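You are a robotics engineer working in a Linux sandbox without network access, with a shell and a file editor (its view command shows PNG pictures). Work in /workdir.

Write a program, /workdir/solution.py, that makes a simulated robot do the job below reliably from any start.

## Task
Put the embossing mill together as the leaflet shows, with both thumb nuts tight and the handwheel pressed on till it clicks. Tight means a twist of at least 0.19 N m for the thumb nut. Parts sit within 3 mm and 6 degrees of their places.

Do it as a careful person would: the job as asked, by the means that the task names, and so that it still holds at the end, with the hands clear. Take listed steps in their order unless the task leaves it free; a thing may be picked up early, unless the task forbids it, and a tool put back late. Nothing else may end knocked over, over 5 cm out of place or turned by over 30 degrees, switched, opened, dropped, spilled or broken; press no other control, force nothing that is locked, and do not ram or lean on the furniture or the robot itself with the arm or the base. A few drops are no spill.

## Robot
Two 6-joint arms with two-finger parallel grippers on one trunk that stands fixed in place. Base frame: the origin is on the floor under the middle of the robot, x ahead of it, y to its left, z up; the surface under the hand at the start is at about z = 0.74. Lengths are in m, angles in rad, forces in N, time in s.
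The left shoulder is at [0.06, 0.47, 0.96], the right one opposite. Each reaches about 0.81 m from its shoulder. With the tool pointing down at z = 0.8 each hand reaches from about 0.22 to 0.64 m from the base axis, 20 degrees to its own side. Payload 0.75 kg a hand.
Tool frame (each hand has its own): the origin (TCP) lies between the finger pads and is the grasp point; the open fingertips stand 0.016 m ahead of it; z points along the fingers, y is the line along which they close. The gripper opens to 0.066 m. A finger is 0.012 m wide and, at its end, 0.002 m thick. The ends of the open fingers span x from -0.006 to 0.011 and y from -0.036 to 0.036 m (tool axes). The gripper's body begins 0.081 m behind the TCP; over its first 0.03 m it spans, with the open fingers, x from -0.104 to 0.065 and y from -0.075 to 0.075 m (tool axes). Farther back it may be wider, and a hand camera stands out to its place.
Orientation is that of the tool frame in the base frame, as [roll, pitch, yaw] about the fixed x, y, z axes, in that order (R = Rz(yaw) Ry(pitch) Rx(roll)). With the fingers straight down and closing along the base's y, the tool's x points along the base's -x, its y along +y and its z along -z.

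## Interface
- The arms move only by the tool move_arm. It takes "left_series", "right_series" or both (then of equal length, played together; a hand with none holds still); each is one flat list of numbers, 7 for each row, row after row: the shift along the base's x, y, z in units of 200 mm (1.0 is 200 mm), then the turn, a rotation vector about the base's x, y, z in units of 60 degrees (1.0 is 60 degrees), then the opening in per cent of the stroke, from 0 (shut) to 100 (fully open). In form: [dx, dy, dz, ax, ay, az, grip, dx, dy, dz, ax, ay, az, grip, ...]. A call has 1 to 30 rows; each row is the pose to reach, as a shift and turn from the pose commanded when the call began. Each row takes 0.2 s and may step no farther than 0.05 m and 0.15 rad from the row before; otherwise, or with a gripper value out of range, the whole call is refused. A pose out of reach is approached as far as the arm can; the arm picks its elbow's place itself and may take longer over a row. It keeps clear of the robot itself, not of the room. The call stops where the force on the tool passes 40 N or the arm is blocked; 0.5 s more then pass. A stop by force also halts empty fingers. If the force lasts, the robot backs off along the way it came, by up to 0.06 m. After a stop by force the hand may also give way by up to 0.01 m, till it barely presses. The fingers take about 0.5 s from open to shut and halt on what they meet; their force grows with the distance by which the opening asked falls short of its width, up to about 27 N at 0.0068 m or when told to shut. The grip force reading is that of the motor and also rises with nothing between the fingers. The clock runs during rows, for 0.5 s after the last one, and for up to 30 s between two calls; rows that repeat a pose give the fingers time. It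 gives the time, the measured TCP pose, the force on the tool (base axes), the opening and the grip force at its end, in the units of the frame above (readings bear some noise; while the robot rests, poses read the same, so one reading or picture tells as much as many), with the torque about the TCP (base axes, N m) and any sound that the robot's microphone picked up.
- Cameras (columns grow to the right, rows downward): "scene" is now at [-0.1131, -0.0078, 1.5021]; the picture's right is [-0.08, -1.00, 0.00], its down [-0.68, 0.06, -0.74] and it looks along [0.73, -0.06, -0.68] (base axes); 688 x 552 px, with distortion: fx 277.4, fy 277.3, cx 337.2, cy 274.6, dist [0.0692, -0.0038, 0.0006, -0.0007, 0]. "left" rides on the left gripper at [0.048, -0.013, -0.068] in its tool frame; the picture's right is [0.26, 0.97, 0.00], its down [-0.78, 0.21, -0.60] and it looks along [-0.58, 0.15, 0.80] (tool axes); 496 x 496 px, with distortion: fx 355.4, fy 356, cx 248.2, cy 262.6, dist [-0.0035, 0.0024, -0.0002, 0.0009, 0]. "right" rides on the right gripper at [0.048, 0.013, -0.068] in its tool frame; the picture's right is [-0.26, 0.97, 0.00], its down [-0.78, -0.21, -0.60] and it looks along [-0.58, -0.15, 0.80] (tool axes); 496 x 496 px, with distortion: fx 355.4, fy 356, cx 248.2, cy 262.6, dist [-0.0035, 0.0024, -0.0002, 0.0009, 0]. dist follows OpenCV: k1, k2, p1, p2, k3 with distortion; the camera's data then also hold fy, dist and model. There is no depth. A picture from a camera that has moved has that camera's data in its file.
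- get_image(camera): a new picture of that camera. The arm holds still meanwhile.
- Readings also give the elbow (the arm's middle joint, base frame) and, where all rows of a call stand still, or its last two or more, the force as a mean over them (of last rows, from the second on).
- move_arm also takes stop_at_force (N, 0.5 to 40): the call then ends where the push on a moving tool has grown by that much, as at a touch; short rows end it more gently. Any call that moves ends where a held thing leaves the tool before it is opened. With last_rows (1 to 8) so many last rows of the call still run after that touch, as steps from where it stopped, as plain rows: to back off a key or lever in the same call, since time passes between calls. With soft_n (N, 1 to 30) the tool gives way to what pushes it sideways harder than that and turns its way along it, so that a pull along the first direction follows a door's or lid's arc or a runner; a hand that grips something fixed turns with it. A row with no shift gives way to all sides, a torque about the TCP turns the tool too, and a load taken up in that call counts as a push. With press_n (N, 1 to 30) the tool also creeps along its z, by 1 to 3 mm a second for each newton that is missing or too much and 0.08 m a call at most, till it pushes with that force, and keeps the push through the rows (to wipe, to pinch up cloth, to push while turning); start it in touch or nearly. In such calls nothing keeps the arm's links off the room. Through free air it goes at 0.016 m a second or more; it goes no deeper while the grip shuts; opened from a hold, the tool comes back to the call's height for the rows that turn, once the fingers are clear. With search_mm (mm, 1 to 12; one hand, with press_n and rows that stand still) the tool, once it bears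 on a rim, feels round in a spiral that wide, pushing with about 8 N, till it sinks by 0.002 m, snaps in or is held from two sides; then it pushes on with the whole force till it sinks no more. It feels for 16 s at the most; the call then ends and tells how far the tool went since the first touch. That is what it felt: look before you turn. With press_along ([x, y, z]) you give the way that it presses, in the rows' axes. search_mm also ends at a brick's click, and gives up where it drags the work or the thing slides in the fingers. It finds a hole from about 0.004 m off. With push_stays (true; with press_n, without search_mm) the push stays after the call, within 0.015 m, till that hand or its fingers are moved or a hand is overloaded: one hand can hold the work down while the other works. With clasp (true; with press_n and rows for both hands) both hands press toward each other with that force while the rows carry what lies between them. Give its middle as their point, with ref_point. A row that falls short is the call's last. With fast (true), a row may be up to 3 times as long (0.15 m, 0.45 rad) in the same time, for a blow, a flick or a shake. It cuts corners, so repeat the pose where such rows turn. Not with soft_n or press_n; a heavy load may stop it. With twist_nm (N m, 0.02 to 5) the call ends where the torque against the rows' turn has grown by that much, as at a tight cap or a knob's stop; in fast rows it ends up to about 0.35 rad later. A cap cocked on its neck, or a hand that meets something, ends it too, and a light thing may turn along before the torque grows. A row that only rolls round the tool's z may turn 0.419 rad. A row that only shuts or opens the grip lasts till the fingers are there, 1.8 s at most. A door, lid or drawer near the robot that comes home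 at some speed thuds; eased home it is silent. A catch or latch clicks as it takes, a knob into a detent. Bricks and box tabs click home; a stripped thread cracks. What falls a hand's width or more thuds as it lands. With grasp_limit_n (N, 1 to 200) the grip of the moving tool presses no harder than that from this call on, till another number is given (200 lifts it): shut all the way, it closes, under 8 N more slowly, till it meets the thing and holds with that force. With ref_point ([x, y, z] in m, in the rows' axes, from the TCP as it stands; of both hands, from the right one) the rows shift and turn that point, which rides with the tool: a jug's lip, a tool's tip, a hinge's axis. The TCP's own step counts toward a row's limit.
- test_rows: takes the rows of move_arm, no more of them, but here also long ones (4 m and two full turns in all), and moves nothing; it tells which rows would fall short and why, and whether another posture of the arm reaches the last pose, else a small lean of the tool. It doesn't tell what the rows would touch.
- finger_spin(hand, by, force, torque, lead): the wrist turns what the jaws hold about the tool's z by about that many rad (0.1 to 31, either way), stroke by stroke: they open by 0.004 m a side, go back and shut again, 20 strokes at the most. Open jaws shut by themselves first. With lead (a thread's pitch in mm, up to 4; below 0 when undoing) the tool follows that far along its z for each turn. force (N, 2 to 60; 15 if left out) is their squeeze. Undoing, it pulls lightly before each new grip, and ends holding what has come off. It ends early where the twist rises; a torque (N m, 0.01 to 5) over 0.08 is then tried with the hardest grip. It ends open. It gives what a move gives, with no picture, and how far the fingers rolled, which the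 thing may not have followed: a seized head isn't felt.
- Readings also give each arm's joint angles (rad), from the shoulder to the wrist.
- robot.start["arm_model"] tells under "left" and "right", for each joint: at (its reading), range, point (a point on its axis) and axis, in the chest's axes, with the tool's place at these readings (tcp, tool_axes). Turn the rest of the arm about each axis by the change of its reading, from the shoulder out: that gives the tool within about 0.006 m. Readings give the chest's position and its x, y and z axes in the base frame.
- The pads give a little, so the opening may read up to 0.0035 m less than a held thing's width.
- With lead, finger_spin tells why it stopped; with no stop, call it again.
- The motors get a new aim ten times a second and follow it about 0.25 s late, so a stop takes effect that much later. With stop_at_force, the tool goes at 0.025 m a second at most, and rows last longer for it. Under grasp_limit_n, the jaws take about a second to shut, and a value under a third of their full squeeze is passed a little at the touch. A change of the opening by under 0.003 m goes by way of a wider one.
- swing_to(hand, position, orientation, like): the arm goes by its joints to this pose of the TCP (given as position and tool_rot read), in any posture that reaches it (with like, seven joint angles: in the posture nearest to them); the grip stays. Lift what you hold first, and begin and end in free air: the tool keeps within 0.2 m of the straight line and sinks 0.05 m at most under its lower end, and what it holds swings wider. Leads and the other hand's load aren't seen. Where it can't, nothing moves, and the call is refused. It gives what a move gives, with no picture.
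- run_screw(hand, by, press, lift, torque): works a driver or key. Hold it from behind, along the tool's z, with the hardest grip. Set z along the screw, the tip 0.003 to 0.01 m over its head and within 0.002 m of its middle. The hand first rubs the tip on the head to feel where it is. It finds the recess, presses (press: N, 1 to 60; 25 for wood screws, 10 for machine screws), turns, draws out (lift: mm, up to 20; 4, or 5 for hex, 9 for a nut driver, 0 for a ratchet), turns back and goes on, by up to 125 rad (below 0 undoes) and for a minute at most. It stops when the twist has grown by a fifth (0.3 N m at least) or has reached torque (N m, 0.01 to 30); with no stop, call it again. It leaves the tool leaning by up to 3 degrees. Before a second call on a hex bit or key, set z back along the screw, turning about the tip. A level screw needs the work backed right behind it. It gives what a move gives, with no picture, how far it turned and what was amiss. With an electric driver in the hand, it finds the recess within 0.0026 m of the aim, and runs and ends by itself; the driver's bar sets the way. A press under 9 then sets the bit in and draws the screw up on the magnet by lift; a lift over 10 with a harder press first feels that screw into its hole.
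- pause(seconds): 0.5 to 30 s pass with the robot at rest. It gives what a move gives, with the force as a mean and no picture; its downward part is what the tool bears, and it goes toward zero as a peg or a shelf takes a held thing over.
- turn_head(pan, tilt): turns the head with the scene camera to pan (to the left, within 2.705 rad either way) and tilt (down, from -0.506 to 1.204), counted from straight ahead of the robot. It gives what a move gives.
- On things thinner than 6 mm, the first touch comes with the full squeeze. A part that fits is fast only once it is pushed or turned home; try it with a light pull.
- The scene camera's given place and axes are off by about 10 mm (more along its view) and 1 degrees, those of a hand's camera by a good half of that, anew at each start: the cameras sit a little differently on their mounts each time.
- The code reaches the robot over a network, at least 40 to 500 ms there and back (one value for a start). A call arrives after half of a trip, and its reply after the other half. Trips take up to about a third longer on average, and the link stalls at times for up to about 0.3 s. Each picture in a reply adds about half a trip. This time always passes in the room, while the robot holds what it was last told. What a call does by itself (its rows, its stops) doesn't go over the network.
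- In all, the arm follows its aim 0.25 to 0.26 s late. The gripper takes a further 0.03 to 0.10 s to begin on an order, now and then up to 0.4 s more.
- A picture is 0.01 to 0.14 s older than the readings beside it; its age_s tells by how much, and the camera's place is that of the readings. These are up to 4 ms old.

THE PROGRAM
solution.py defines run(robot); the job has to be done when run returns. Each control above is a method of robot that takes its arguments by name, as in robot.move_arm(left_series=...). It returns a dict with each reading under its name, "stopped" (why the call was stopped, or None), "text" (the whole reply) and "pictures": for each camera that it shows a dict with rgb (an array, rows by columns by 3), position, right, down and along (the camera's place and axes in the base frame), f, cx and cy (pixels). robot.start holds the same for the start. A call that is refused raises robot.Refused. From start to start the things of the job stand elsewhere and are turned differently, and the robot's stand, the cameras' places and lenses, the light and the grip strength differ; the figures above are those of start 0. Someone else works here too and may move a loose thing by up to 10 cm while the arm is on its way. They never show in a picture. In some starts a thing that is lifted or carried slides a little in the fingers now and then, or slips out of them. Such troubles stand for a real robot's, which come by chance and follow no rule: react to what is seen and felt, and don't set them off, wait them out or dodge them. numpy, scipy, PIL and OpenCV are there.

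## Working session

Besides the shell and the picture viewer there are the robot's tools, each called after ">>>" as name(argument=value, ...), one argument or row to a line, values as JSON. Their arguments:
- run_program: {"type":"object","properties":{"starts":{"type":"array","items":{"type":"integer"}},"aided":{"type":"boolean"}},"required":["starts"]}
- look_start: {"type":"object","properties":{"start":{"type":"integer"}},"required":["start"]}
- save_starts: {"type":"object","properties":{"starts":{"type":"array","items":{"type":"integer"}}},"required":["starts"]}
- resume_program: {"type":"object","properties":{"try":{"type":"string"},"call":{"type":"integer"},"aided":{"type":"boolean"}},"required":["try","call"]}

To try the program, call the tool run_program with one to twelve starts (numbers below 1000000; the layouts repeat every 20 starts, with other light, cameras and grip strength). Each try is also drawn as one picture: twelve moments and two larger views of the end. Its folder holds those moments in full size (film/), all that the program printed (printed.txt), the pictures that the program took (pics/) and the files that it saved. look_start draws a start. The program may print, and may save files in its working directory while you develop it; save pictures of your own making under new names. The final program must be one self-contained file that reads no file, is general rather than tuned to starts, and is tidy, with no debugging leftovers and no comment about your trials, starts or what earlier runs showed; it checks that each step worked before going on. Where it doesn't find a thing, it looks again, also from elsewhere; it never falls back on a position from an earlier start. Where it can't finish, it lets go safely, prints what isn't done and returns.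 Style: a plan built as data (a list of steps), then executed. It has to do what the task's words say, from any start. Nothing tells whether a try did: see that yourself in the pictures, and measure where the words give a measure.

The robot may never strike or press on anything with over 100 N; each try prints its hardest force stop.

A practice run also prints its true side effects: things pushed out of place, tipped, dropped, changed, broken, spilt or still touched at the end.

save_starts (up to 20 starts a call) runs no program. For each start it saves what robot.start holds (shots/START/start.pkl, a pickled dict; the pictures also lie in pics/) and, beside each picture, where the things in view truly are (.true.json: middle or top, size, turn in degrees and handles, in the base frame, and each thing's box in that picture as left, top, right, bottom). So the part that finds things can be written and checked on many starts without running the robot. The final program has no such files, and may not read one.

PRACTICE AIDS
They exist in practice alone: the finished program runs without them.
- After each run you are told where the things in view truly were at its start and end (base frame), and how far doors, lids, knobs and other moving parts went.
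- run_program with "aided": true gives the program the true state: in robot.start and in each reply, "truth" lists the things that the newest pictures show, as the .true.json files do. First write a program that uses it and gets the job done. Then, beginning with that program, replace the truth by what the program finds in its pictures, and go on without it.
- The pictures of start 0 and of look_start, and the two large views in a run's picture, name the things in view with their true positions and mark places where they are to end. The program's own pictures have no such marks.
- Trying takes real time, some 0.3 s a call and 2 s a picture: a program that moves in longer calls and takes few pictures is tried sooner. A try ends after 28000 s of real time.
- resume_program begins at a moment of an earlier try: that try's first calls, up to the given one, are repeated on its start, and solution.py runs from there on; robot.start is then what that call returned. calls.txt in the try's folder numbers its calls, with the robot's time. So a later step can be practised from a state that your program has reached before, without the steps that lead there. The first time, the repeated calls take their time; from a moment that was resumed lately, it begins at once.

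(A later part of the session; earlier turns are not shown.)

```bash
cd /workdir; cat src/f_arm.py src/g_planning.py
```

```text
# ---------------------------------------------------------------- the arms

SHOULDERS = {'left': np.array([60.0, 470.0, 960.0]), 'right': np.array([60.0, -470.0, 960.0])}
UPPER_ARM, FOREARM, HAND = np.array([59.6, 0.0, 300.0]), 300.0, 199.8
LOWER = np.array([-2.9, -1.7, 0.5, -2.2, 0.3, -2.97])       # the joint ranges that are used
UPPER = np.array([2.9, 1.18, 3.0, 2.2, 2.13, 2.97])
MOUNTS = {'left': pose((47.7, -12.4, -68.2), rotation((-0.5439, -0.4185, 1.264))),
          'right': pose((47.6, 12.7, -67.1), rotation((-0.4483, -0.5822, 1.7591)))}
DOWN = turn(EY, 180)
STROKE = 66.0
SKY = TABLE + 140       # above this height the hands travel freely
DECK = (202, 818)       # the robot's own deck, with a margin: its front edge and its height


class Trouble(Exception):
    """Something did not go as meant, and has to be tried anew."""


class Lost(Trouble):
    """A part is not where it was put, so that its step has to begin again."""


def about_y(a):
    return np.array([[np.cos(a), 0, np.sin(a)], [0, 1, 0], [-np.sin(a), 0, np.cos(a)]])


def about_z(a):
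    return np.array([[np.cos(a), -np.sin(a), 0], [np.sin(a), np.cos(a), 0], [0, 0, 1]])


def forward(side, q):
    upper = about_z(q[0]) @ about_y(q[1])
    fore = upper @ about_y(q[2])
    axes = fore @ about_z(q[3]) @ about_y(q[4]) @ about_z(q[5])
    return pose(SHOULDERS[side] + upper @ UPPER_ARM + FOREARM * fore[:, 2] + HAND * axes[:, 2], axes)


def inverse(side, T):
    wrist = T[:3, 3] - HAND * T[:3, 2] - SHOULDERS[side]
    upper, crook = np.linalg.norm(UPPER_ARM), np.arctan2(UPPER_ARM[0], UPPER_ARM[2])
    bend = np.arccos(np.clip((wrist @ wrist - upper ** 2 - FOREARM ** 2) / (2 * upper * FOREARM), -1, 1))
    pan = np.arctan2(wrist[1], wrist[0])
    lift = (np.arctan2(np.hypot(*wrist[:2]), wrist[2])
            - np.arctan2(FOREARM * np.sin(bend), upper + FOREARM * np.cos(bend)))
    M = (about_z(pan) @ about_y(lift + bend)).T @ T[:3, :3]
    return np.array([pan, lift - crook, bend + crook, np.arctan2(M[1, 2], M[0, 2]),
                     np.arccos(np.clip(M[2, 2], -1, 1)), np.arctan2(M[2, 1], -M[2, 0])])


def jacobian(side, q):
    T = forward(side, q)
    return np.array([difference(forward(side, q + 1e-5 * e), T) for e in np.eye(6)]).T * 1e5


class Arm:
    """One arm.  Joint angles are as read; the true ones differ by the offsets.

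    A joint comes to rest sag beyond its command, and trails it by up to its friction band.
    """

    BAND = np.array([2, 14, 4.5, 2.5, 2.5, 3]) * 1e-3

    def __init__(self, robot, side):
        self.robot, self.side = robot, side
        self.signs = np.array([-1, 1, 1, -1, 1, -1]) if side == 'left' else np.ones(6)
        self.offsets, self.mount, self.white = np.zeros(6), MOUNTS[side], None
        self.sag, self.slack = np.array([0, 0.02, 0.01, 0, 0, 0]), np.zeros(6)
        self.opening = self.gripped = STROKE    # the opening asked for, and the one at which the fingers last shut
        self.held, self.hold = None, None       # the thing in the hand, and its pose in the tool frame
        self.mishaps = []                       # the tool's poses at which something went wrong
        self.clicks = 0                         # how often something was heard to click home
        self.read(robot.start)
        self.command, self.adrift = self.joints - self.sag, True

    def read(self, reply):
        q = np.delete(reply[self.side + '_joint angles'], 2) * self.signs
        J = jacobian(self.side, q)[:3]
        miss = np.array(reply[self.side + '_position']) * 1000 - forward(self.side, q)[:3, 3]
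        self.joints = q + J.T @ np.linalg.solve(J @ J.T + 1e4 * np.eye(3), miss)
        self.width = reply[self.side + '_grip_width'] * 1000
        self.force = np.array(reply[self.side + '_contact_force'])
        self.reply = reply

    def at(self, q):
        return forward(self.side, q + self.offsets)

    @property
    def tool(self):
        return self.at(self.joints)

    def solve(self, T):
        return inverse(self.side, T) - self.offsets

    def strain(self, T):
        """What a pose costs: nothing in mid range, and infinitely much out of reach."""
        q = self.solve(T)
        margin = np.minimum(q - LOWER, UPPER - q)
        if margin.min() < 0 or q[2] + self.offsets[2] < LOWER[2]:
            return np.inf
        return float((np.maximum(0, 1 - margin / [0.3, 0.2, 0.45, 1.5, 0.5, 0.4]) ** 2).sum() * 4)

    def meets_deck(self, T):
        points = apply(forward(self.side, self.solve(T)), np.concatenate(hand_shape(round(STROKE)).corners))
        return (points[:, ::2] < DECK).all(1).any()

    def misgiving(self, T):
        """What it costs that a pose is much like one that has led to trouble."""
        return sum(8 * np.exp(-np.sum((difference(T, U) / np.repeat((8, 0.3), 3)) ** 2)) for U in self.mishaps)

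    def picture(self):
        data = self.robot.get_image(camera=self.side)['pictures'][self.side]
        fingers = [(finger_shape(round(self.width, 1), 0.8), self.tool)]
        return Picture(data, self.tool @ self.mount, fingers, self.white)

    # -- moving

    def rows(self, commands):
        start = forward(self.side, self.command)
        twists = [difference(forward(self.side, q), start) for q in commands]
        return [float(v) for t in twists for v in (*t[:3] / 200, *t[3:] / np.radians(60), 100 * self.opening / STROKE)]

    def answered(self, reply, command):
        self.read(reply)
        self.command = command
        self.clicks += any(word in line for line in reply['text'].splitlines() if line.startswith('heard')
                           for word in ('snap', 'click'))
        if reply['stopped'] or 'out of reach' in reply['text']:
            self.give_up(reply['stopped'] or 'the pose is out of reach')

    def give_up(self, why):
        """Ends a move after which the robot's commanded pose is not known."""
        self.command, self.slack, self.adrift = self.joints - self.sag, np.zeros(6), True
        raise Trouble(f'the {self.side} arm: {why}')

    def send(self, commands, **options):
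        jump = difference(forward(self.side, commands[0]), forward(self.side, self.command))
        count = 1 + int(max(np.linalg.norm(jump[:3]) / 35, np.linalg.norm(jump[3:]) / 0.11))
        commands = [self.command + (commands[0] - self.command) * i / count for i in range(1, count)] + commands
        for first in range(0, len(commands), 24):
            some = commands[first:first + 24]
            self.answered(self.robot.move_arm(**{self.side + '_series': self.rows(some)}, **options), some[-1])

    def commands(self, path, stride):
        """Commands that lead through the joint path, in steps that make up for sag and friction."""
        q, commands = self.joints, []
        for target in path:
            turned = np.abs(target - q) @ [1, 1, 1, 1, 1, 1]
            between = [self.at(q + t * (target - q)) for t in np.linspace(0, 1, 2 + int(turned / 0.3))]
            steps = np.array([difference(A, B) for A, B in zip(between[1:], between)])
            count = int(np.ceil(len(steps) * max(np.linalg.norm(steps[:, :3], axis=1).max() / stride,
                                                 np.linalg.norm(steps[:, 3:], axis=1).max() / 0.09, 1e-3)))
            for i in range(1, count + 1):
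                self.slack = np.clip(self.slack + 14 * (target - q) / count, -0.9 * self.BAND, 0.9 * self.BAND)
                commands.append(q + (target - q) * i / count - self.sag + self.slack)
            q = target
        return commands

    def follow(self, path, stride=28.0, free=True):
        """Runs through a joint path.  In free air the outcome also corrects the sag."""
        before = path[-2] if len(path) > 1 else self.joints
        commands = self.commands(path, stride)
        self.send(commands + commands[-1:] * (1 + (len(commands) > 4)))
        if free and (self.force[2] > 14 or np.linalg.norm(self.force) > 21):
            raise Trouble(f'the {self.side} hand bears on something')
        if free and np.linalg.norm((self.at(path[-1]) - self.tool)[:3, 3]) > 28:
            self.give_up('it has not come where it was sent')
        if free and self.force[2] < 6:
            moved, lead = self.joints - before, self.command - self.joints
            sliding = moved * np.sign(path[-1] - before) > 0.002 + self.BAND / 2
            self.slack = np.where(sliding, np.sign(moved) * self.BAND, np.clip(lead + self.sag, -self.BAND, self.BAND))
            self.sag = np.clip(self.slack - lead, -0.08, 0.08)

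    def line(self, T, start=None):
        """The joint path of a straight move."""
        start = self.tool if start is None else start
        twist = difference(T, start)
        count = 1 + int(np.linalg.norm(twist[:3]) / 15)
        path = [self.solve(nudged(start, twist * i / count)) for i in range(1, count + 1)]
        if any(q[2] + self.offsets[2] < 0.3 or (q < LOWER - 0.2).any() or (q > UPPER + 0.07).any() for q in path):
            raise Trouble(f'the {self.side} arm cannot reach that far')
        return path

    def move(self, T, stride=20.0, free=True):
        self.follow(self.line(T), stride, free)

    def lowest(self, T, width=STROKE):
        points = [apply(T, np.concatenate(hand_shape(round(width)).corners))]
        if self.held:
            points.append(apply(T @ self.hold, self.held.kind.corners))
        return np.concatenate(points)[:, 2].min()

    def raised(self, T):
        """The pose lifted to travelling height, and drawn toward the shoulder if reach calls for it."""
        T = shift(z=max(0, SKY - self.lowest(T))) @ T
        inward = unit((SHOULDERS[self.side] - T[:3, 3]) * [1, 1, 0])
        for _ in range(30):
            if self.solve(T)[2] + min(self.offsets[2], 0) >= LOWER[2]:
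                break
            T = shift(*5 * inward) @ T
        return T

    def travel(self, T):
        """Goes to a pose by way of the free air above the bench."""
        if self.adrift:
            self.anchor()
        self.follow([self.solve(U) for U in (self.raised(self.tool), self.raised(T), T)])

    def anchor(self):
        """Rises into free air and sets the robot's commanded pose outright, so that rows count from a known one."""
        self.follow([self.solve(self.raised(shift(z=10) @ self.tool))], free=False)
        T = forward(self.side, self.joints - self.sag)
        command = inverse(self.side, T)
        reply = self.robot.swing_to(hand=self.side, position=(T[:3, 3] / 1000).tolist(),
                                    orientation=Rotation.from_matrix(T[:3, :3]).as_euler('xyz').tolist(),
                                    like=np.insert(command * self.signs, 2, 0).tolist())
        self.answered(reply, command)
        self.slack, self.adrift = np.zeros(6), False

    def settle(self, T, tolerance=0.4, loose=EZ, tries=5):
        """Brings the tool to a near pose in small steps; along the loose direction it may be farther off."""
        weight = np.zeros((6, 6))
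        weight[:3, :3], weight[3:, 3:] = np.eye(3) - 0.72 * np.outer(loose, loose), 35 * np.eye(3)
        for _ in range(tries):
            miss = weight @ difference(T, self.tool)
            if np.linalg.norm(miss) < tolerance:
                break
            if np.linalg.norm(miss) > 2.5:
                self.move(T, stride=8.0)
                continue
            J = weight @ jacobian(self.side, self.joints + self.offsets)
            step = np.linalg.solve(J.T @ J + np.diag((1800 * self.BAND) ** 2 * 10), J.T @ miss)
            self.follow([self.joints + step * (np.abs(step) > 0.0003)])

    def push(self, vector):
        """Shifts the command, whether the tool can follow or not."""
        self.send([inverse(self.side, shift(*vector) @ forward(self.side, self.command))])

    def creep(self, T, tolerance):
        """Shifts the command step by step, till the tool has come to a near place."""
        for _ in range(8):
            miss = (T - self.tool)[:3, 3]
            if np.linalg.norm(miss) > tolerance:
                self.push(0.7 * miss / max(1, np.linalg.norm(miss) / 3))

    def roll(self, angle):
        """Turns the hand about the line between its pads, till the last joint stands at that angle."""
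        start, change = forward(self.side, self.command), angle - self.command[5]
        count = 1 + int(abs(change) / 0.4)
        rows = [float(v) for i in [*range(1, count + 1), count]
                for v in (0, 0, 0, *start[:3, 2] * change * i / count / np.radians(60), 100 * self.opening / STROKE)]
        reply = self.robot.move_arm(**{self.side + '_series': rows}, ref_point=(PAD * start[:3, 0] / 1000).tolist())
        self.answered(reply, inverse(self.side, start @ about(PAD * EX, EZ, np.degrees(change))))

    @property
    def twist(self):
        """The torque with which the tool turns things about its axis, in N m."""
        return -np.array(self.reply[self.side + '_wrist_torque']) @ self.tool[:3, 2]

    def relax(self):
        """Stops pushing: commands the place where the arm is."""
        self.slack = np.zeros(6)
        count = 2 + int(np.abs(self.joints - self.sag - self.command).max() / 0.02)
        self.send([self.command + t * (self.joints - self.sag - self.command) for t in np.linspace(0, 1, count)[1:]])

    def open(self, width=STROKE):
        self.opening = min(width, STROKE)
        self.send([self.command])

    def shut(self, limit=200):
        self.opening = 0.0
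        self.send([self.command], grasp_limit_n=limit)
        self.gripped = self.width


# ---------------------------------------------------------------- choosing grips and views

STEEPEST = 38.0     # how far the hand can lean with its fingertips on the table, in degrees


@dataclass(eq=False)
class Thing:
    kind: Kind
    pose: np.ndarray

    @property
    def body(self):
        return self.kind.shape, self.pose

    @property
    def middle(self):
        return apply(self.pose, self.kind.middle)


@dataclass
class Site:
    """Where a part is to be gripped or let go, and what the hand has to keep clear of there."""
    pose: np.ndarray
    things: list
    floor: float = TABLE
    way: np.ndarray = None      # the direction in which the hand comes and goes; by default its own
    play: float = 7.0           # how far the fingers stand off the part on each side
    upright: bool = False       # the tool has to stand in line with the part
    twins: list = None          # the part's turns that will do here, if not all of them
    room: float = 0.5           # the least gap that the hand has to keep


@dataclass
class Choice:
    arm: Arm
    grip: np.ndarray
    width: float
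    tools: list                 # the tool's pose at each site
    cost: float


def gap(shape, T, things):
    """Roughly the least distance between a shape and the things, up to 10 mm."""
    least, points = 10.0, apply(T, shape.edges[:, :3])
    for thing in things:
        local = apply(inv(thing.pose), points)
        corners = thing.kind.corners
        local = local[((local > corners.min(0) - 10) & (local < corners.max(0) + 10)).all(1)]
        if len(local):
            rim = apply(inv(T) @ thing.pose, thing.kind.shape.edges[::2, :3])
            least = min(least, -thing.kind.shape.depth(local).max(), -shape.depth(rim).max())
    return least


def withdrawn(tool, site, distance):
    return shift(*distance * (-tool[:3, 2] if site.way is None else site.way)) @ tool


def crowding(arm, tool, width, site):
    """What it costs that the open hand comes near things on its way in and out."""
    hand = hand_shape(round(min(width + 2 * site.play, STROKE)))
    least = 3 + apply(tool, np.concatenate(hand.corners))[:, 2].min() - site.floor
    least = least if least > 3 + site.room else -np.inf
    for distance in (0, 12, 30, 55):
        if least > site.room:
            T = withdrawn(tool, site, distance)
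            least = -np.inf if arm.meets_deck(T) else min(least, gap(hand, T, site.things))
    return max(0.0, 8 - least) ** 2 / 10 if least > site.room else np.inf


def choose(arms, kind, sites, grips=None):
    """The arm and grip that serve best at all the sites, or None."""
    options = []
    for arm in arms:
        for hold, width, cost in grips or kind.grips:
            ranked = []
            for site in sites:
                tools = [T for T in (site.pose @ twin @ hold for twin in site.twins or kind.twins)
                         if T[2, 2] < (-0.995 if site.upright else -0.6)]
                costs = [arm.strain(T) + 0.5 * arm.strain(withdrawn(T, site, 25)) + 6 * (1 + T[2, 2])
                         + (abs(arm.solve(T)[5]) if site.upright else 0) for T in tools]
                ranked.append(sorted((r for r in zip(costs, tools) if r[0] < np.inf), key=lambda r: r[0]))
            if all(ranked):
                options.append((cost + sum(r[0][0] for r in ranked), cost, arm, hold, width, ranked))
    best = None
    for bound, cost, arm, hold, width, ranked in sorted(options, key=lambda option: option[0]):
        if best and bound >= best.cost:
            break
        tools = []
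        for site, candidates in zip(sites, ranked):
            least, tool = np.inf, None
            for strain, T in candidates if cost < np.inf else ():
                if strain < least and (total := strain + arm.misgiving(T) + crowding(arm, T, width, site)) < least:
                    least, tool = total, T
            cost += least
            tools.append(tool)
        if cost < (best.cost if best else np.inf):
            best = Choice(arm, hold, width, tools, cost)
    return best


def laying(kind, grip):
    """What it costs to lay a part so gripped into its handiest rest, and the turn from which it tips into that."""
    ways = []
    for number, rest in enumerate(kind.rests):
        T = min((rest @ twin for twin in kind.twins), key=lambda T: (T @ grip)[2, 2])
        along = (T @ grip)[:3, 2]
        tilt = max(0, angle(along, -EZ) - STEEPEST)
        ways.append((max(tilt, kind.steady), 20 * number + tilt / 2, turn(unit(np.cross(along, -EZ)), tilt) @ T))
    return min(ways, key=lambda way: way[:2])[1:]


def view(arm, point, distance, roll=0.0, lean=0.0):
    """A pose from which the hand's camera sees a point above the fingertips, rolled and leaning about as wished."""
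    sight = unit(np.array([12.0, 0, 16]) - arm.mount[:3, 3])
    bearing = np.degrees(np.arctan2(*(point - SHOULDERS[arm.side])[1::-1]))
    rated = []
    for r in range(-150, 151, 15):
        for tilt in range(-10, 51, 10):
            T = turn(EZ, bearing) @ turn(EY, -tilt) @ turn(EZ, r) @ DOWN
            T[:3, 3] = point - apply(T, arm.mount[:3, 3] + distance * sight)
            if arm.lowest(T) > SKY - 5 and T[0, 3] > 240:
                rated.append((arm.strain(T) + abs(r - roll) / 30 + abs(tilt - lean) / 10, T))
    cost, T = min(rated, key=lambda r: r[0], default=(np.inf, None))
    return T if cost < np.inf else None
```

```bash
cd /workdir; cat src/h_job.py src/j_plan.py
```

```text
# ---------------------------------------------------------------- seeing where things are

WORKPLACE = shift(325, -12, TABLE) @ turn(EZ, -66)      # where both hands reach all of the frame from above
AHEAD, BESIDE = (560, -60), [(580, -310), (600, 200)]   # the first looks: at the middle of the bench, and to its sides
GRID = [(x, y) for x in (300, 470, 640) for y in range(-430, 430, 170)]
ROLLS = (0, 70, -70)
FRAME_SEEN = 0.46                                       # the least score of a true sighting
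NEW_STAND = 1 / np.r_[14, 14, np.inf, np.inf, np.inf, 0.07]     # a frame seen this far off has been moved


def levelled(T):
    """The frame's pose as it stands on the table."""
    return shift(*apply(T, FRAME.middle)[:2], TABLE) @ turn(EZ, heading(T))


def around(point):
    """Points to look at all over the bench, the nearest first."""
    return sorted(GRID, key=lambda other: np.linalg.norm(np.subtract(other, point[:2])))


class Bench:
    """The arms, and what they have seen of the frame and the parts."""

    def __init__(self, robot, parts):
        self.robot, self.due = robot, Counter(parts)    # how many parts of each kind have yet to be put in
        self.arms = [Arm(robot, 'right'), Arm(robot, 'left')]
        self.busy = list(self.arms)         # the arms that are not at their resting places
        self.frame, self.loose = None, []
        self.seats = []                     # (kind, pose in the frame) of the parts put in
        self.sightings = []                 # (arm, joints, camera pose in the frame, number of the frame's stand)
        self.stands = []
        self.built = FRAME                  # the frame with those parts in it
        self.hints, self.sweeps = [], 0     # places near which parts went astray; how often the bench was searched
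        self.insertion = None               # the part that is being put in

    @property
    def mill(self):
        return [self.frame] + [Thing(kind, self.frame.pose @ seat) for kind, seat in self.seats]

    def besides(self, thing=None):
        return [other for other in self.loose + self.mill if other is not thing]

    def add(self, kind, seat):
        self.seats.append((kind, seat))
        self.due[kind] -= 1
        self.built = replace(FRAME, shape=FRAME.shape.carrying([(kind.shape, seat) for kind, seat in self.seats]))

    def rest(self, arm):
        side = np.sign(SHOULDERS[arm.side][1])
        arm.travel(shift(290, 330 * side, 970) @ turn(EZ, -30 * side) @ DOWN)
        if arm in self.busy:
            self.busy.remove(arm)

    def use(self, arm):
        """Gives the bench to one arm."""
        for other in list(self.busy):
            if other is not arm:
                self.rest(other)
        self.busy = [arm]

    def look(self, arm, point, distance, roll=0.0, lean=0.0):
        T = view(arm, np.asarray(point, float), distance, roll, lean)
        if T is None:
            return None
        self.use(arm)
        arm.travel(T)
        return arm.picture()

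    def by_nearness(self, point):
        return sorted(self.arms, key=lambda arm: np.linalg.norm(SHOULDERS[arm.side][:2] - point[:2]))

    def glance(self, point, distance, roll=0.0):
        """A picture of a point by whichever hand can take one, or None."""
        pictures = (self.look(arm, point, distance + more, roll)
                    for arm in self.by_nearness(point) for more in (0, 40, 90))
        return next(filter(None, pictures), None)

    # -- calibration

    def calibrate_camera(self, arm):
        """Finds the camera's true place on the hand from the fingers' outlines, and the table's colour."""
        self.rest(arm)
        cov = spread(7, 0.35)
        for width in (STROKE, 42, 54, STROKE):
            arm.open(width)
            picture, fingers = arm.picture(), finger_shape(round(arm.width, 1))
            picture.fingers, T = [], arm.tool
            for _ in range(5):
                found = fit(picture, fingers, T, carried(cov, picture.eye, T[:3, 3]), keep=8)
                T = found.pose
                if found.score > 0.65:
                    break
            if found.score > 0.6:
                arm.mount = inv(T) @ picture.camera
                cov = carried(found.cov, T[:3, 3], picture.eye) + spread(0.25, 0.02)
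                if arm.white is not None:
                    return arm.open()
                side = np.sign(SHOULDERS[arm.side][1])
                bare = picture.project(np.array([(x, side * y, TABLE) for x in range(250, 430, 6)
                                                 for y in range(120, 390, 6)], float))
                colours = picture.sample(picture.smooth, bare[picture.inside(bare)][None])[0]
                colours = colours[colours[:, 1] > 0.7 * np.percentile(colours[:, 1], 80)]
                unclipped = colours[colours.max(1) < 248]
                arm.white = np.median(unclipped if len(unclipped) > 20 else colours, 0)
        raise Trouble(f'the {arm.side} camera does not show the fingers clearly')

    def adjust(self):
        """The joint offsets of both arms, and the frame's stands, that best explain all sightings."""
        def misses(x):
            out = [x[:12] / 0.04]
            for arm, joints, camera, stand in self.sightings:
                a, (sx, sy, yaw) = 6 * self.arms.index(arm), x[12:].reshape(-1, 3)[stand]
                seen = shift(sx, sy, TABLE) @ turn(EZ, yaw) @ camera @ inv(arm.mount)
                out.append(difference(seen, forward(arm.side, joints + x[a:a + 6])) / ([1.2] * 3 + [0.005] * 3))
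            return np.concatenate(out)
        start = np.concatenate([arm.offsets for arm in self.arms] + self.stands)
        x = least_squares(misses, start, loss='soft_l1', f_scale=2, x_scale='jac').x
        self.arms[0].offsets, self.arms[1].offsets = x[:6], x[6:12]
        self.stands = list(x[12:].reshape(-1, 3))
        self.frame.pose = shift(*self.stands[-1][:2], TABLE) @ turn(EZ, self.stands[-1][2])

    def sight(self, arm, picture):
        """Adds a sighting of the frame; if it is not where it was, it has a new stand."""
        known, shape, found = any(a is arm for a, *_ in self.sightings), self.built.shape, None
        for mm, degrees in ((0, 0), (25, 15)) if known else ():
            T = self.frame.pose
            cov = carried(spread(5, 1.2), arm.tool[:3, 3], T[:3, 3]) + spread((mm, mm, 0), (0, 0, degrees))
            found = fit(picture, shape, T, cov, keep=8)
            if found.score > FRAME_SEEN:
                break
        if not found or found.score <= FRAME_SEEN:
            found = next(iter(find(picture, self.built, 1.5 if known else 4)), None)
            if not found or found.score <= FRAME_SEEN:
                return False
            facing = EX if self.frame is None else self.frame.pose[:3, 1]
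            T = max((found.pose @ twin for twin in HALF_TURN), key=lambda U: U[:3, 1] @ facing)
            found = fit(picture, shape, T, carried(spread(1, 0.5), picture.eye, T[:3, 3]))
        if self.frame is None or known and np.linalg.norm(difference(found.pose, self.frame.pose) * NEW_STAND) > 1:
            self.frame = Thing(FRAME, levelled(found.pose))
            self.new_stand()
        self.sightings.append((arm, arm.joints, inv(found.pose) @ picture.camera, len(self.stands) - 1))
        self.adjust()
        return True

    def new_stand(self):
        self.stands.append(np.r_[self.frame.pose[:2, 3], heading(self.frame.pose)])

    def search_frame(self):
        """Looks where the frame was, and then over the whole bench, until it is seen."""
        first = self.frame.pose[:2, 3] if self.frame else AHEAD
        if self.frame:
            self.new_stand()
        for point in [first] + around(first):
            for arm in sorted(self.by_nearness(point), key=lambda arm: bool(arm.held)):
                picture = self.look(arm, (*point, TABLE + 40), 350)
                if picture and self.sight(arm, picture):
                    return
        raise Trouble('the mill frame is not to be seen')

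    def measure_frame(self, rolls):
        """Looks at the frame from several sides with each hand, which also calibrates the arms."""
        for arm in sorted(self.arms, key=lambda a: a not in self.busy):
            seen = 0
            for roll in [*rolls, 30, -30, 110, -110]:
                if seen < len(rolls):
                    picture = self.look(arm, self.frame.middle, 290, roll, 10 * (roll == 0))
                    seen += bool(picture and self.sight(arm, picture))
            if not seen:
                raise Trouble(f'the {arm.side} camera does not show the mill frame')

    # -- close looks

    def see_frame(self, arm, picture, seat=None, kind=None):
        """The frame's pose as this picture shows it, close to the hand."""
        others = [(arm.held.kind.shape, arm.tool @ arm.hold)] if arm.held else []
        others += [(kind.shape, self.frame.pose @ seat)] if kind else []
        T, best = self.frame.pose, None
        for mm, degrees in ((2, 1), (6, 3), (15, 8)):
            cov = carried(spread(2, 0.5), arm.tool[:3, 3], T[:3, 3]) + spread((mm, mm, 0), (0, 0, degrees))
            found = fit(picture, self.built.shape, T, cov, others)
            best = found if best is None or found.score > best.score + 0.03 else best
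            if best.score > 0.48:
                break
        if best.score < 0.33:
            raise Trouble('the mill frame is not where it was')
        self.frame.pose = levelled(best.pose)
        return best.pose

    def see_hold(self, arm, picture, frame=None):
        """Renews the pose of the held part in the hand; it may have slid in the fingers."""
        kind, tool = arm.held.kind, arm.tool
        others = [] if frame is None else [(self.built.shape, frame)]
        pivot, best = np.array([PAD, 0, 12]), None
        for swing, mm, degrees in ((0, 0.6, 1), (0, 2.5, 5), (0, 6, 14), *[(a, 4, 12) for a in (30, -30, 60, -60)]):
            T = tool @ about(pivot, EY, swing) @ arm.hold
            cov = carried(spread((mm, 0.4, mm), (1.2, degrees, 1.2), tool), apply(tool, pivot), T[:3, 3])
            found = fit(picture, kind.shape, T, cov, others)
            best = found if best is None or found.score > best.score + 0.05 else best
            if mm > 1 and best.score > 0.48:
                break
        if best.score < 0.35:
            raise Trouble(f'the {kind.name} is not to be seen in the hand')
        arm.hold = inv(tool) @ kind.nearest(best.pose, tool @ arm.hold)

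    def see_part(self, arm, picture, thing, mm):
        """Renews the pose of a lying part; False if it is not there."""
        kind, others, best = thing.kind, [t.body for t in self.besides(thing)], None
        for scale, tilt in ((1, 0.7), (2.5, 0.7), (1.5, 6)):
            cov = spread(mm * scale, (tilt, tilt, 1.2 * mm * scale))
            found = fit(picture, kind.shape, thing.pose, carried(cov, thing.middle, thing.pose[:3, 3]), others)
            best = found if best is None or found.score > best.score + 0.05 else best
            if best.score > (0.52 if scale == 1 else 0.45):
                break
        if best.score > 0.42:
            thing.pose = kind.nearest(right_way_round(picture, kind, best, others).pose, thing.pose)
        return best.score > 0.42

    # -- surveys

    def examine(self, thing, guesses=()):
        """Looks at a part from three sides and tries the guesses, or all ways to lie; False if it is not there."""
        kind, middle = thing.kind, thing.middle
        pictures = [picture for roll in (0, 90, -90) if (picture := self.glance(middle, 230, roll))]
        guesses = guesses or [shift(*middle) @ way @ shift(*-kind.middle) for way in kind.lying]
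        found = fit_all(pictures, kind, guesses, [other.body for other in self.besides(thing)])
        thing.pose = found.pose
        return found.score > 0.46

    def is_new(self, thing):
        return not any(other.kind is thing.kind and np.linalg.norm(other.middle - thing.middle) < 18
                       or other.kind.shape.depth(apply(inv(other.pose), thing.middle[None]))[0] > -2
                       for other in self.besides(self.frame))

    def note(self, picture, kind):
        """Enters the parts of a kind that a picture shows; once one has gone astray, they may lie any way."""
        for found in find(picture, kind, 5 if self.hints else 0.8, [thing.body for thing in self.besides()]):
            thing = Thing(kind, found.pose)
            whole = picture.inside(picture.project(apply(found.pose, np.concatenate(kind.body)))).all()
            plain = not self.hints and found.score > 0.45 and found.pose[2, 2] > 0.99
            if whole and self.lacks(kind) and self.is_new(thing):
                if plain or self.examine(thing) and self.is_new(thing):
                    self.loose.append(thing)

    def lacks(self, kind):
        return sum(thing.kind is kind for thing in self.loose) < self.due[kind]

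    def forget(self, things):
        """Drops what is known of these parts, but for where to look for them first."""
        self.loose = [thing for thing in self.loose if thing not in things]
        self.hints = [thing.middle for thing in things] + self.hints

    def survey(self, kinds, points):
        """Looks at the points from three sides, and then over the whole bench, till all parts of the kinds are known."""
        views = [(point, roll) for roll in ROLLS for point in points]
        for point, roll in views + [(point, ROLLS[self.sweeps % 3]) for point in around(points[0])]:
            if not any(map(self.lacks, kinds)):
                return
            if picture := self.glance(np.r_[point[:2], TABLE + 20], 310, roll):
                for kind in filter(self.lacks, kinds):
                    self.note(picture, kind)
        self.sweeps += 1


# ---------------------------------------------------------------- the plan

@dataclass
class Step:
    title: str
    actions: tuple
    kind: Kind = None
    seat: np.ndarray = None     # the part's pose in the frame
    contacts: tuple = ()        # (distance from the seat where the part meets a guide, how well it has to be in line)
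    way: np.ndarray = field(default_factory=lambda: EZ)


SET_IN = (put_in, check_seat)
SCREW_ON = (set_nut_on, start_thread, change_hands, run_nut_down, tighten_nut, check_seat)
PRESS_ON = (slide_on, press_home, check_seat)
SIDES = {'far from the handwheel': -HOUSING, 'by the handwheel': HOUSING}
PLAN = [
    Step('find the frame and the parts', (prepare,)),
    Step('slide the frame within reach of both hands', (bring_frame,)),
    Step('rubber roller', SET_IN, RUBBER_ROLLER, shift(z=40), ((61, 1.5), (8, 0.7))),
    *[Step(f'bearing {side}', SET_IN, BEARING, shift(x, 0, 45), ((51, 0.7),)) for side, x in SIDES.items()],
    Step('brass roller', SET_IN, BRASS_ROLLER, shift(z=72), ((29, 1.5), (7, 0.7))),
    *[Step(f'pressure block {side}', SET_IN, BLOCK, shift(x, 0, 72), ((24, 0.7),)) for side, x in SIDES.items()],
    *[Step(f'clamp bar {side}', SET_IN, BAR, shift(x, 0, POST_TOP), ((20, 0.6),)) for side, x in SIDES.items()],
    *[Step(f'thumb nut {side}', SCREW_ON, NUT, shift(x, POST, 104), ((13, 0.6),)) for side, x in SIDES.items()],
    *[Step(f'feed table {side}', SET_IN, FEED_TABLE, shift(0, y, 48), ((6, 0.7),))
      for side, y in (('by the studs', PILLAR[1]), ('by the dowels', -PILLAR[1]))],
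    Step('handwheel', PRESS_ON, WHEEL, shift(68, 0, 72), ((16, 0.7),), EX),
]
ATTEMPTS = 8


def clear(bench, arm):
    """Gets a hand into free air, and notes whether it still holds its part."""
    if arm.held and arm.width < arm.gripped - 4:
        bench.hints.insert(0, arm.tool[:2, 3])
        arm.held = None
    if not arm.held and arm.opening == 0:
        arm.open(arm.width + 8)
    arm.anchor()
    if not arm.held:
        arm.open()


def recover(bench, afresh):
    """Frees the arms and looks at the frame again; to begin afresh, a held part is put down and looked at anew."""
    for arm in list(bench.busy):
        arm.mishaps.append(arm.tool)
        clear(bench, arm)
        if afresh and (thing := arm.held):
            put_aside(bench, arm)
            bench.forget([thing])
    if bench.frame:
        bench.search_frame()


def carry_out(bench, step):
    """Goes through a step's actions; one that fails is tried anew."""
    done = 0
    for attempt in range(ATTEMPTS):
        try:
            if attempt:
                recover(bench, afresh=attempt % 2 == 0)
            while done < len(step.actions):
                step.actions[done](bench, step)
                done += 1
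            return True
        except Exception as trouble:
            print(f'{step.title}: {trouble}')
            done *= not isinstance(trouble, Lost)
    return False


def withdraw(bench):
    """Sets down what a hand still holds, and takes both hands out of the way."""
    for arm in list(bench.busy):
        for _ in range(2):
            try:
                clear(bench, arm)
                if arm.held:
                    put_aside(bench, arm)
                bench.rest(arm)
                break
            except Exception as trouble:
                print(f'withdrawing the {arm.side} hand: {trouble}')


def run(robot):
    bench, steps = Bench(robot, [step.kind for step in PLAN if step.kind]), list(PLAN)
    while steps and carry_out(bench, steps[0]):
        steps.pop(0)
    withdraw(bench)
    print('Not done: ' + '; '.join(step.title for step in steps) if steps else 'The mill is put together.')
```

```bash
cd /workdir; sed -n 1,300p src/i_skills.py
```

```text
# ---------------------------------------------------------------- handling

FRICTION_RADIUS = 113.0     # how far from its middle the frame bears on the table
SEATED = 2.9                # a part that is seen this near its seat, and goes no farther, is home
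DETOUR = 5.0                # what it costs to set a part down and grip it anew
STAGES = [(330, -230), (450, 55), (450, 78), (290, 120), (340, 190), (280, 150), (290, -300), (300, 270), (390, -170),
          (480, -40)]


def source_site(bench, thing):
    return Site(thing.pose, bench.besides(thing), floor=thing.kind.foot(thing.pose), play=4)


def table_site(bench, thing, spot, lying=SAME):
    """A site on the table.  The part may face any way, but its top must not point away from the arm."""
    outward = unit(spot - SHOULDERS[bench.by_nearness(spot)[0].side][:2])
    yaws = [inv(lying) @ T for yaw in range(0, 360, 30) if (T := turn(EZ, yaw) @ lying)[:2, 2] @ outward < 0.35]
    return Site(shift(*spot, TABLE - thing.kind.foot(lying)) @ lying, bench.besides(thing), play=4, twins=yaws)


def free_spots(bench, thing):
    """Places on the table where there is room for a part, and where nothing has gone wrong."""
    mishaps = [T[:3, 3] for arm in bench.arms for T in arm.mishaps]
    for spot in STAGES:
        site = table_site(bench, thing, spot)
        if (all(np.linalg.norm((point - site.pose[:3, 3]) * [1, 1, 0.35]) > 35 for point in mishaps)
                and all(gap(thing.kind.shape, site.pose @ yaw, site.things) >= 10 for yaw in site.twins[::2])):
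            yield spot


def pick(bench, thing, choice):
    """Grips a lying part, steering by two looks at it, and lifts it; False if it does not lie as planned."""
    arm, kind, site = choice.arm, thing.kind, source_site(bench, thing)
    bench.use(arm)
    arm.open()
    planned, hold = thing.pose, inv(choice.tools[0]) @ thing.pose
    arm.travel(withdrawn(choice.tools[0], site, 60))
    for distance, mm in ((24, 4.0), (12, 1.5)):
        if not bench.see_part(arm, arm.picture(), thing, mm):
            bench.forget([thing])
            arm.mishaps.append(choice.tools[0])
            return False
        off = difference(thing.pose, planned)
        if np.linalg.norm(off[:3]) > 12 or np.linalg.norm(off[3:]) > 0.2:
            return False
        tool = thing.pose @ inv(hold)
        if distance == 12:
            arm.open(choice.width + 2 * site.play + 1)
        arm.move(withdrawn(tool, site, distance), stride=12)
    arm.settle(withdrawn(tool, site, 10), 0.9, tool[:3, 2], tries=3)
    arm.move(withdrawn(tool, site, 1), stride=4)
    arm.settle(tool, 0.9, np.zeros(3), tries=2)
    arm.shut()
    if abs(arm.width - choice.width) > 4:
        bench.forget([thing])
        raise Trouble(f'the fingers shut to {arm.width:.1f} mm on the {kind.name}')
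    arm.held, arm.hold = thing, nudged(hold, difference(inv(arm.tool) @ thing.pose, hold) * [1, 0, 1, 0, 1, 0])
    bench.loose.remove(thing)
    arm.move(shift(z=15) @ arm.tool, stride=6)
    arm.follow([arm.solve(arm.raised(arm.tool))])
    bench.see_hold(arm, arm.picture())
    return True


def let_go(arm, play, way, distance):
    """Opens the fingers a little and draws the hand back."""
    arm.relax()
    arm.held = None
    arm.open(arm.width + 2 * play + 1)
    arm.move(shift(*distance * way) @ arm.tool, stride=8)


def put_aside(bench, arm, near=None):
    """Sets the held part down on a free spot, as nearly upright as the hand can lay it."""
    thing, kind, grip = arm.held, arm.held.kind, inv(arm.hold)
    near = arm.tool if near is None else near
    spots = sorted(free_spots(bench, thing), key=lambda spot: np.linalg.norm(spot - near[:2, 3]))
    sites = (replace(table_site(bench, thing, spot, laying(kind, grip)[1]), floor=TABLE - 20) for spot in spots)
    choice = next(filter(None, (choose([arm], kind, [site], [(grip, arm.width, 0)]) for site in sites)), None)
    if choice is None:
        raise Trouble(f'there is no room to set the {kind.name} down')
    tool = shift(z=TABLE - arm.lowest(choice.tools[0], arm.width)) @ choice.tools[0]
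    bench.use(arm)
    arm.travel(shift(z=25) @ tool)
    arm.settle(shift(z=8) @ tool, 1.0, tries=3)
    arm.move(shift(z=-4) @ tool, stride=3, free=False)
    lying = kind.nearest(arm.tool @ arm.hold, turn(EZ, heading(arm.tool @ arm.hold)))
    thing.pose = shift(z=TABLE - kind.foot(lying)) @ lying
    bench.loose.append(thing)
    let_go(arm, 6, -tool[:3, 2], 35)
    if angle(lying[:3, 2], EZ) > 6:
        bench.forget([thing])


def as_held(arm, site):
    """The choice of bringing the held part to a site just as it sits in the fingers, or None."""
    return choose([arm], arm.held.kind, [replace(site, play=0, room=-0.5, twins=None)], [(inv(arm.hold), arm.width, 0)])


def fetch(bench, step):
    """Gets the step's part into a hand that can put it in, by way of a free spot on the table if need be."""
    kind = step.kind
    for arm in bench.arms:
        if arm.held:
            if choice := as_held(arm, target_site(bench, step)):
                bench.use(arm)
                return choice
            put_aside(bench, arm)
    for _ in range(8):
        bench.survey([kind], bench.hints[:2] or BESIDE)
        things = [thing for thing in bench.loose if thing.kind is kind]
        if not things:
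            raise Trouble(f'the {kind.name} is not to be seen')
        route = best_route(bench, things, target_site(bench, step))
        if route is None:
            bench.forget(things)
            bring_frame(bench, step)
            raise Trouble(f'no grip gets the {kind.name} from where it lies to its place')
        thing, choice, direct = route
        if pick(bench, thing, choice):
            if direct:
                return choice
            put_aside(bench, choice.arm, choice.tools[1])
    raise Trouble(f'the {kind.name} could not be picked up')


def best_route(bench, things, target):
    """Which of the things to take, with which grip, and whether that grip also serves at the target."""
    kind = things[0].kind
    things = [thing for thing in things if gap(kind.shape, thing.pose, [bench.frame]) < 3] or things
    routes = [(choice.cost, thing, choice, True) for thing in things
              if (choice := choose(bench.arms, kind, [source_site(bench, thing), target]))]
    if min((route[0] for route in routes), default=np.inf) > DETOUR:
        routes += [(DETOUR + cost, thing, choice, False) for thing in things
                   for cost, choice in stagings(bench, thing, target)]
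    return min(routes, key=lambda route: route[0])[1:] if routes else None


def stagings(bench, thing, target):
    """Grips, with their costs, that take the part to a handier spot, and turn it upright or part of the way there."""
    kind, source = thing.kind, source_site(bench, thing)
    grips = [grip for grip in (*kind.grips, *kind.turning) if choose(bench.arms, kind, [source], [grip])]
    for rank, spot in enumerate(free_spots(bench, thing)):
        onward = choose(bench.arms, kind, [table_site(bench, thing, spot), target])
        for grip in grips if onward else ():
            cost, lying = laying(kind, grip[0])
            if choice := choose(bench.arms, kind, [source, table_site(bench, thing, spot, lying)], [grip]):
                yield choice.cost + cost + onward.cost + 2 * (rank // 2), choice


def misfit(kind, T, goal, way):
    """How far the ends of a part stand off the goal along the way, and by how much at most they are off that line."""
    points = kind.middle + np.array([[1], [-1]]) * 0.42 * np.ptp(kind.corners, axis=0) * np.eye(3)[:, None]
    off = (apply(T, points) - apply(goal, points)).reshape(-1, 3)
    along = off @ way
    return along, np.linalg.norm(off - along[:, None] * way, axis=1).max()


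class Insertion:
    """Steers a held part along a straight way to its seat in the frame."""

    def __init__(self, bench, choice, step, left_at=None):
        self.bench, self.arm, self.step, self.kind = bench, choice.arm, step, step.kind
        self.frame = bench.frame.pose
        self.seat = self.kind.nearest(step.seat, inv(self.frame) @ choice.tools[-1] @ self.arm.hold)
        self.left_at = left_at      # how far from its seat the part was let go

    @property
    def way(self):
        return self.frame[:3, :3] @ self.step.way

    @property
    def misfit(self):
        return misfit(self.kind, self.arm.tool @ self.arm.hold, self.frame @ self.seat, self.way)

    @property
    def offset(self):
        return self.misfit[0].mean()

    def tool(self, offset):
        """The tool's pose with the part that far from its seat."""
        return shift(*offset * self.way) @ self.frame @ self.seat @ inv(self.arm.hold)

    def look(self):
        picture = self.arm.picture()
        self.frame = self.bench.see_frame(self.arm, picture)
        self.bench.see_hold(self.arm, picture, self.frame)

    def approach(self):
        self.arm.travel(self.tool(self.step.contacts[0][0] + 18))
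        self.look()

    def align(self, offset, tolerance):
        """Brings the part in line at that distance from its seat, and checks it in a picture."""
        if not as_held(self.arm, target_site(self.bench, self.step)):
            raise Trouble(f'the {self.kind.name} has slid too far in the fingers')
        for attempt in range(3):
            self.arm.settle(self.tool(offset), 0.75 * tolerance, self.way, tries=6)
            self.look()
            if self.misfit[1] < tolerance * (1.4 + 0.5 * attempt) and abs(self.offset - offset) < 3:
                return

    def push(self, distance, gain=0.7, most=1.0, aim=np.zeros(3)):
        """Pushes the part on along its way, and toward its line or a point beside it."""
        aside = (self.frame @ self.seat - self.arm.tool @ self.arm.hold)[:3, 3] + aim
        aside -= self.way * (aside @ self.way)
        self.arm.push(gain * aside / max(1, gain * np.linalg.norm(aside) / most) - distance * self.way)

    def feel_in(self, contact, press):
        """Advances the part in small steps; while it stands on a rim, it is slid round its line under a light push."""
        stood = 0
        for _ in range(26):
            if self.offset < max(contact - 4.5, 3):
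                return True
            load = self.arm.force @ self.way
            advance = 2.0 if self.offset > contact + 2 else np.clip(0.6 * (press - load), -1.5, 2)
            stood += advance < 1.2
            radius = np.clip(0.2 * (stood - 3), 0, 1.8) * (self.offset > contact - 2)
            self.push(advance + 0.8 * (self.offset < contact - 2), most=1.4 if stood else 1.0,
                      aim=radius * rotation(0.7 * stood * self.way) @ self.frame[:3, 1])
        return False

    def sink(self, depth, patience):
        """Advances the part in its guides till it is that far from its seat, or goes no farther."""
        self.arm.move(self.tool(depth), stride=3.5, free=False)
        pressed = 0
        while self.offset > depth and pressed < patience:
            before = self.offset
            self.push(1.8, most=1.5)
            pressed = pressed + 1 if before - self.offset < 0.5 else 0

    def back_off(self, contact):
        self.arm.move(self.tool(contact + 10), stride=6, free=False)
        self.look()

    def enter(self, contact, tolerance):
        """Gets the part past the place where it first meets its guides."""
        for press in (7, 8, 10, 12):
            self.align(contact + 6, tolerance)
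            if self.feel_in(contact, press):
                return
            self.back_off(contact)
        raise Trouble(f'the {self.kind.name} does not go in')

    def home(self):
        self.sink(-2.5, patience=2)
        self.look()
        return self.offset < SEATED - 0.5 or self.misfit[0].max() < SEATED

    def hand_over(self):
        """From now on the frame bears the part, and the hand must not lift it out."""
        self.left_at, self.arm.held = self.offset, None

    def release(self, play=3):
        """Leaves the part where it is, and draws the hand back to where its camera shows all of it."""
        if self.arm.held:
            self.hand_over()
        if self.arm.opening == 0:
            let_go(self.arm, play, self.way, min(self.step.contacts[0][0], 30) + 15)
            self.arm.open()

    def inspect(self):
        """Looks at the part that was let go, and gives how far its farther end is from the seat."""
        bench, arm, kind = self.bench, self.arm, self.kind
        self.frame = bench.frame.pose
        if np.linalg.norm((self.tool(30) - arm.tool)[:3, 3]) > 45:
            bench.use(arm)
            arm.travel(self.tool(35))
        picture, seat = arm.picture(), shift(*self.left_at * self.step.way) @ self.seat
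        self.frame = bench.see_frame(arm, picture, seat, kind)
        goal, best = self.frame @ self.seat, None
        for cov in (spread(0.5 + self.step.way, 1.5, self.frame), spread(4, 6)):
            found = fit(picture, kind.shape, self.frame @ seat, cov, [(bench.built.shape, self.frame)])
            best = found if best is None or found.score > best.score + 0.05 else best
            if best.score > 0.45:
                break
        along, aside = misfit(kind, kind.nearest(best.pose, goal), goal, self.way)
        if best.score < 0.3 or aside > 3.5:
            bench.hints.insert(0, goal[:2, 3])
            raise Lost(f'the {kind.name} is not in its place')
        self.left_at = along.mean()
        return along.max()


def target_site(bench, step):
    """A nut has to be held in line to be turned, and a bar by the end that meets its stud first."""
    F = bench.frame.pose
    return Site(F @ step.seat, bench.mill, way=F[:3, :3] @ step.way, play=3, upright=step.kind is NUT,
                twins=[SAME] if step.kind is BAR else None)


def bring_near(bench, step):
    bench.insertion = Insertion(bench, fetch(bench, step), step)
    bench.insertion.approach()
    return bench.insertion


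def fell_in(bench, step):
    """Whether the part has left the fingers on its way in and is now on its guides; if it lies askew, it is noted."""
    insertion = bench.insertion
```

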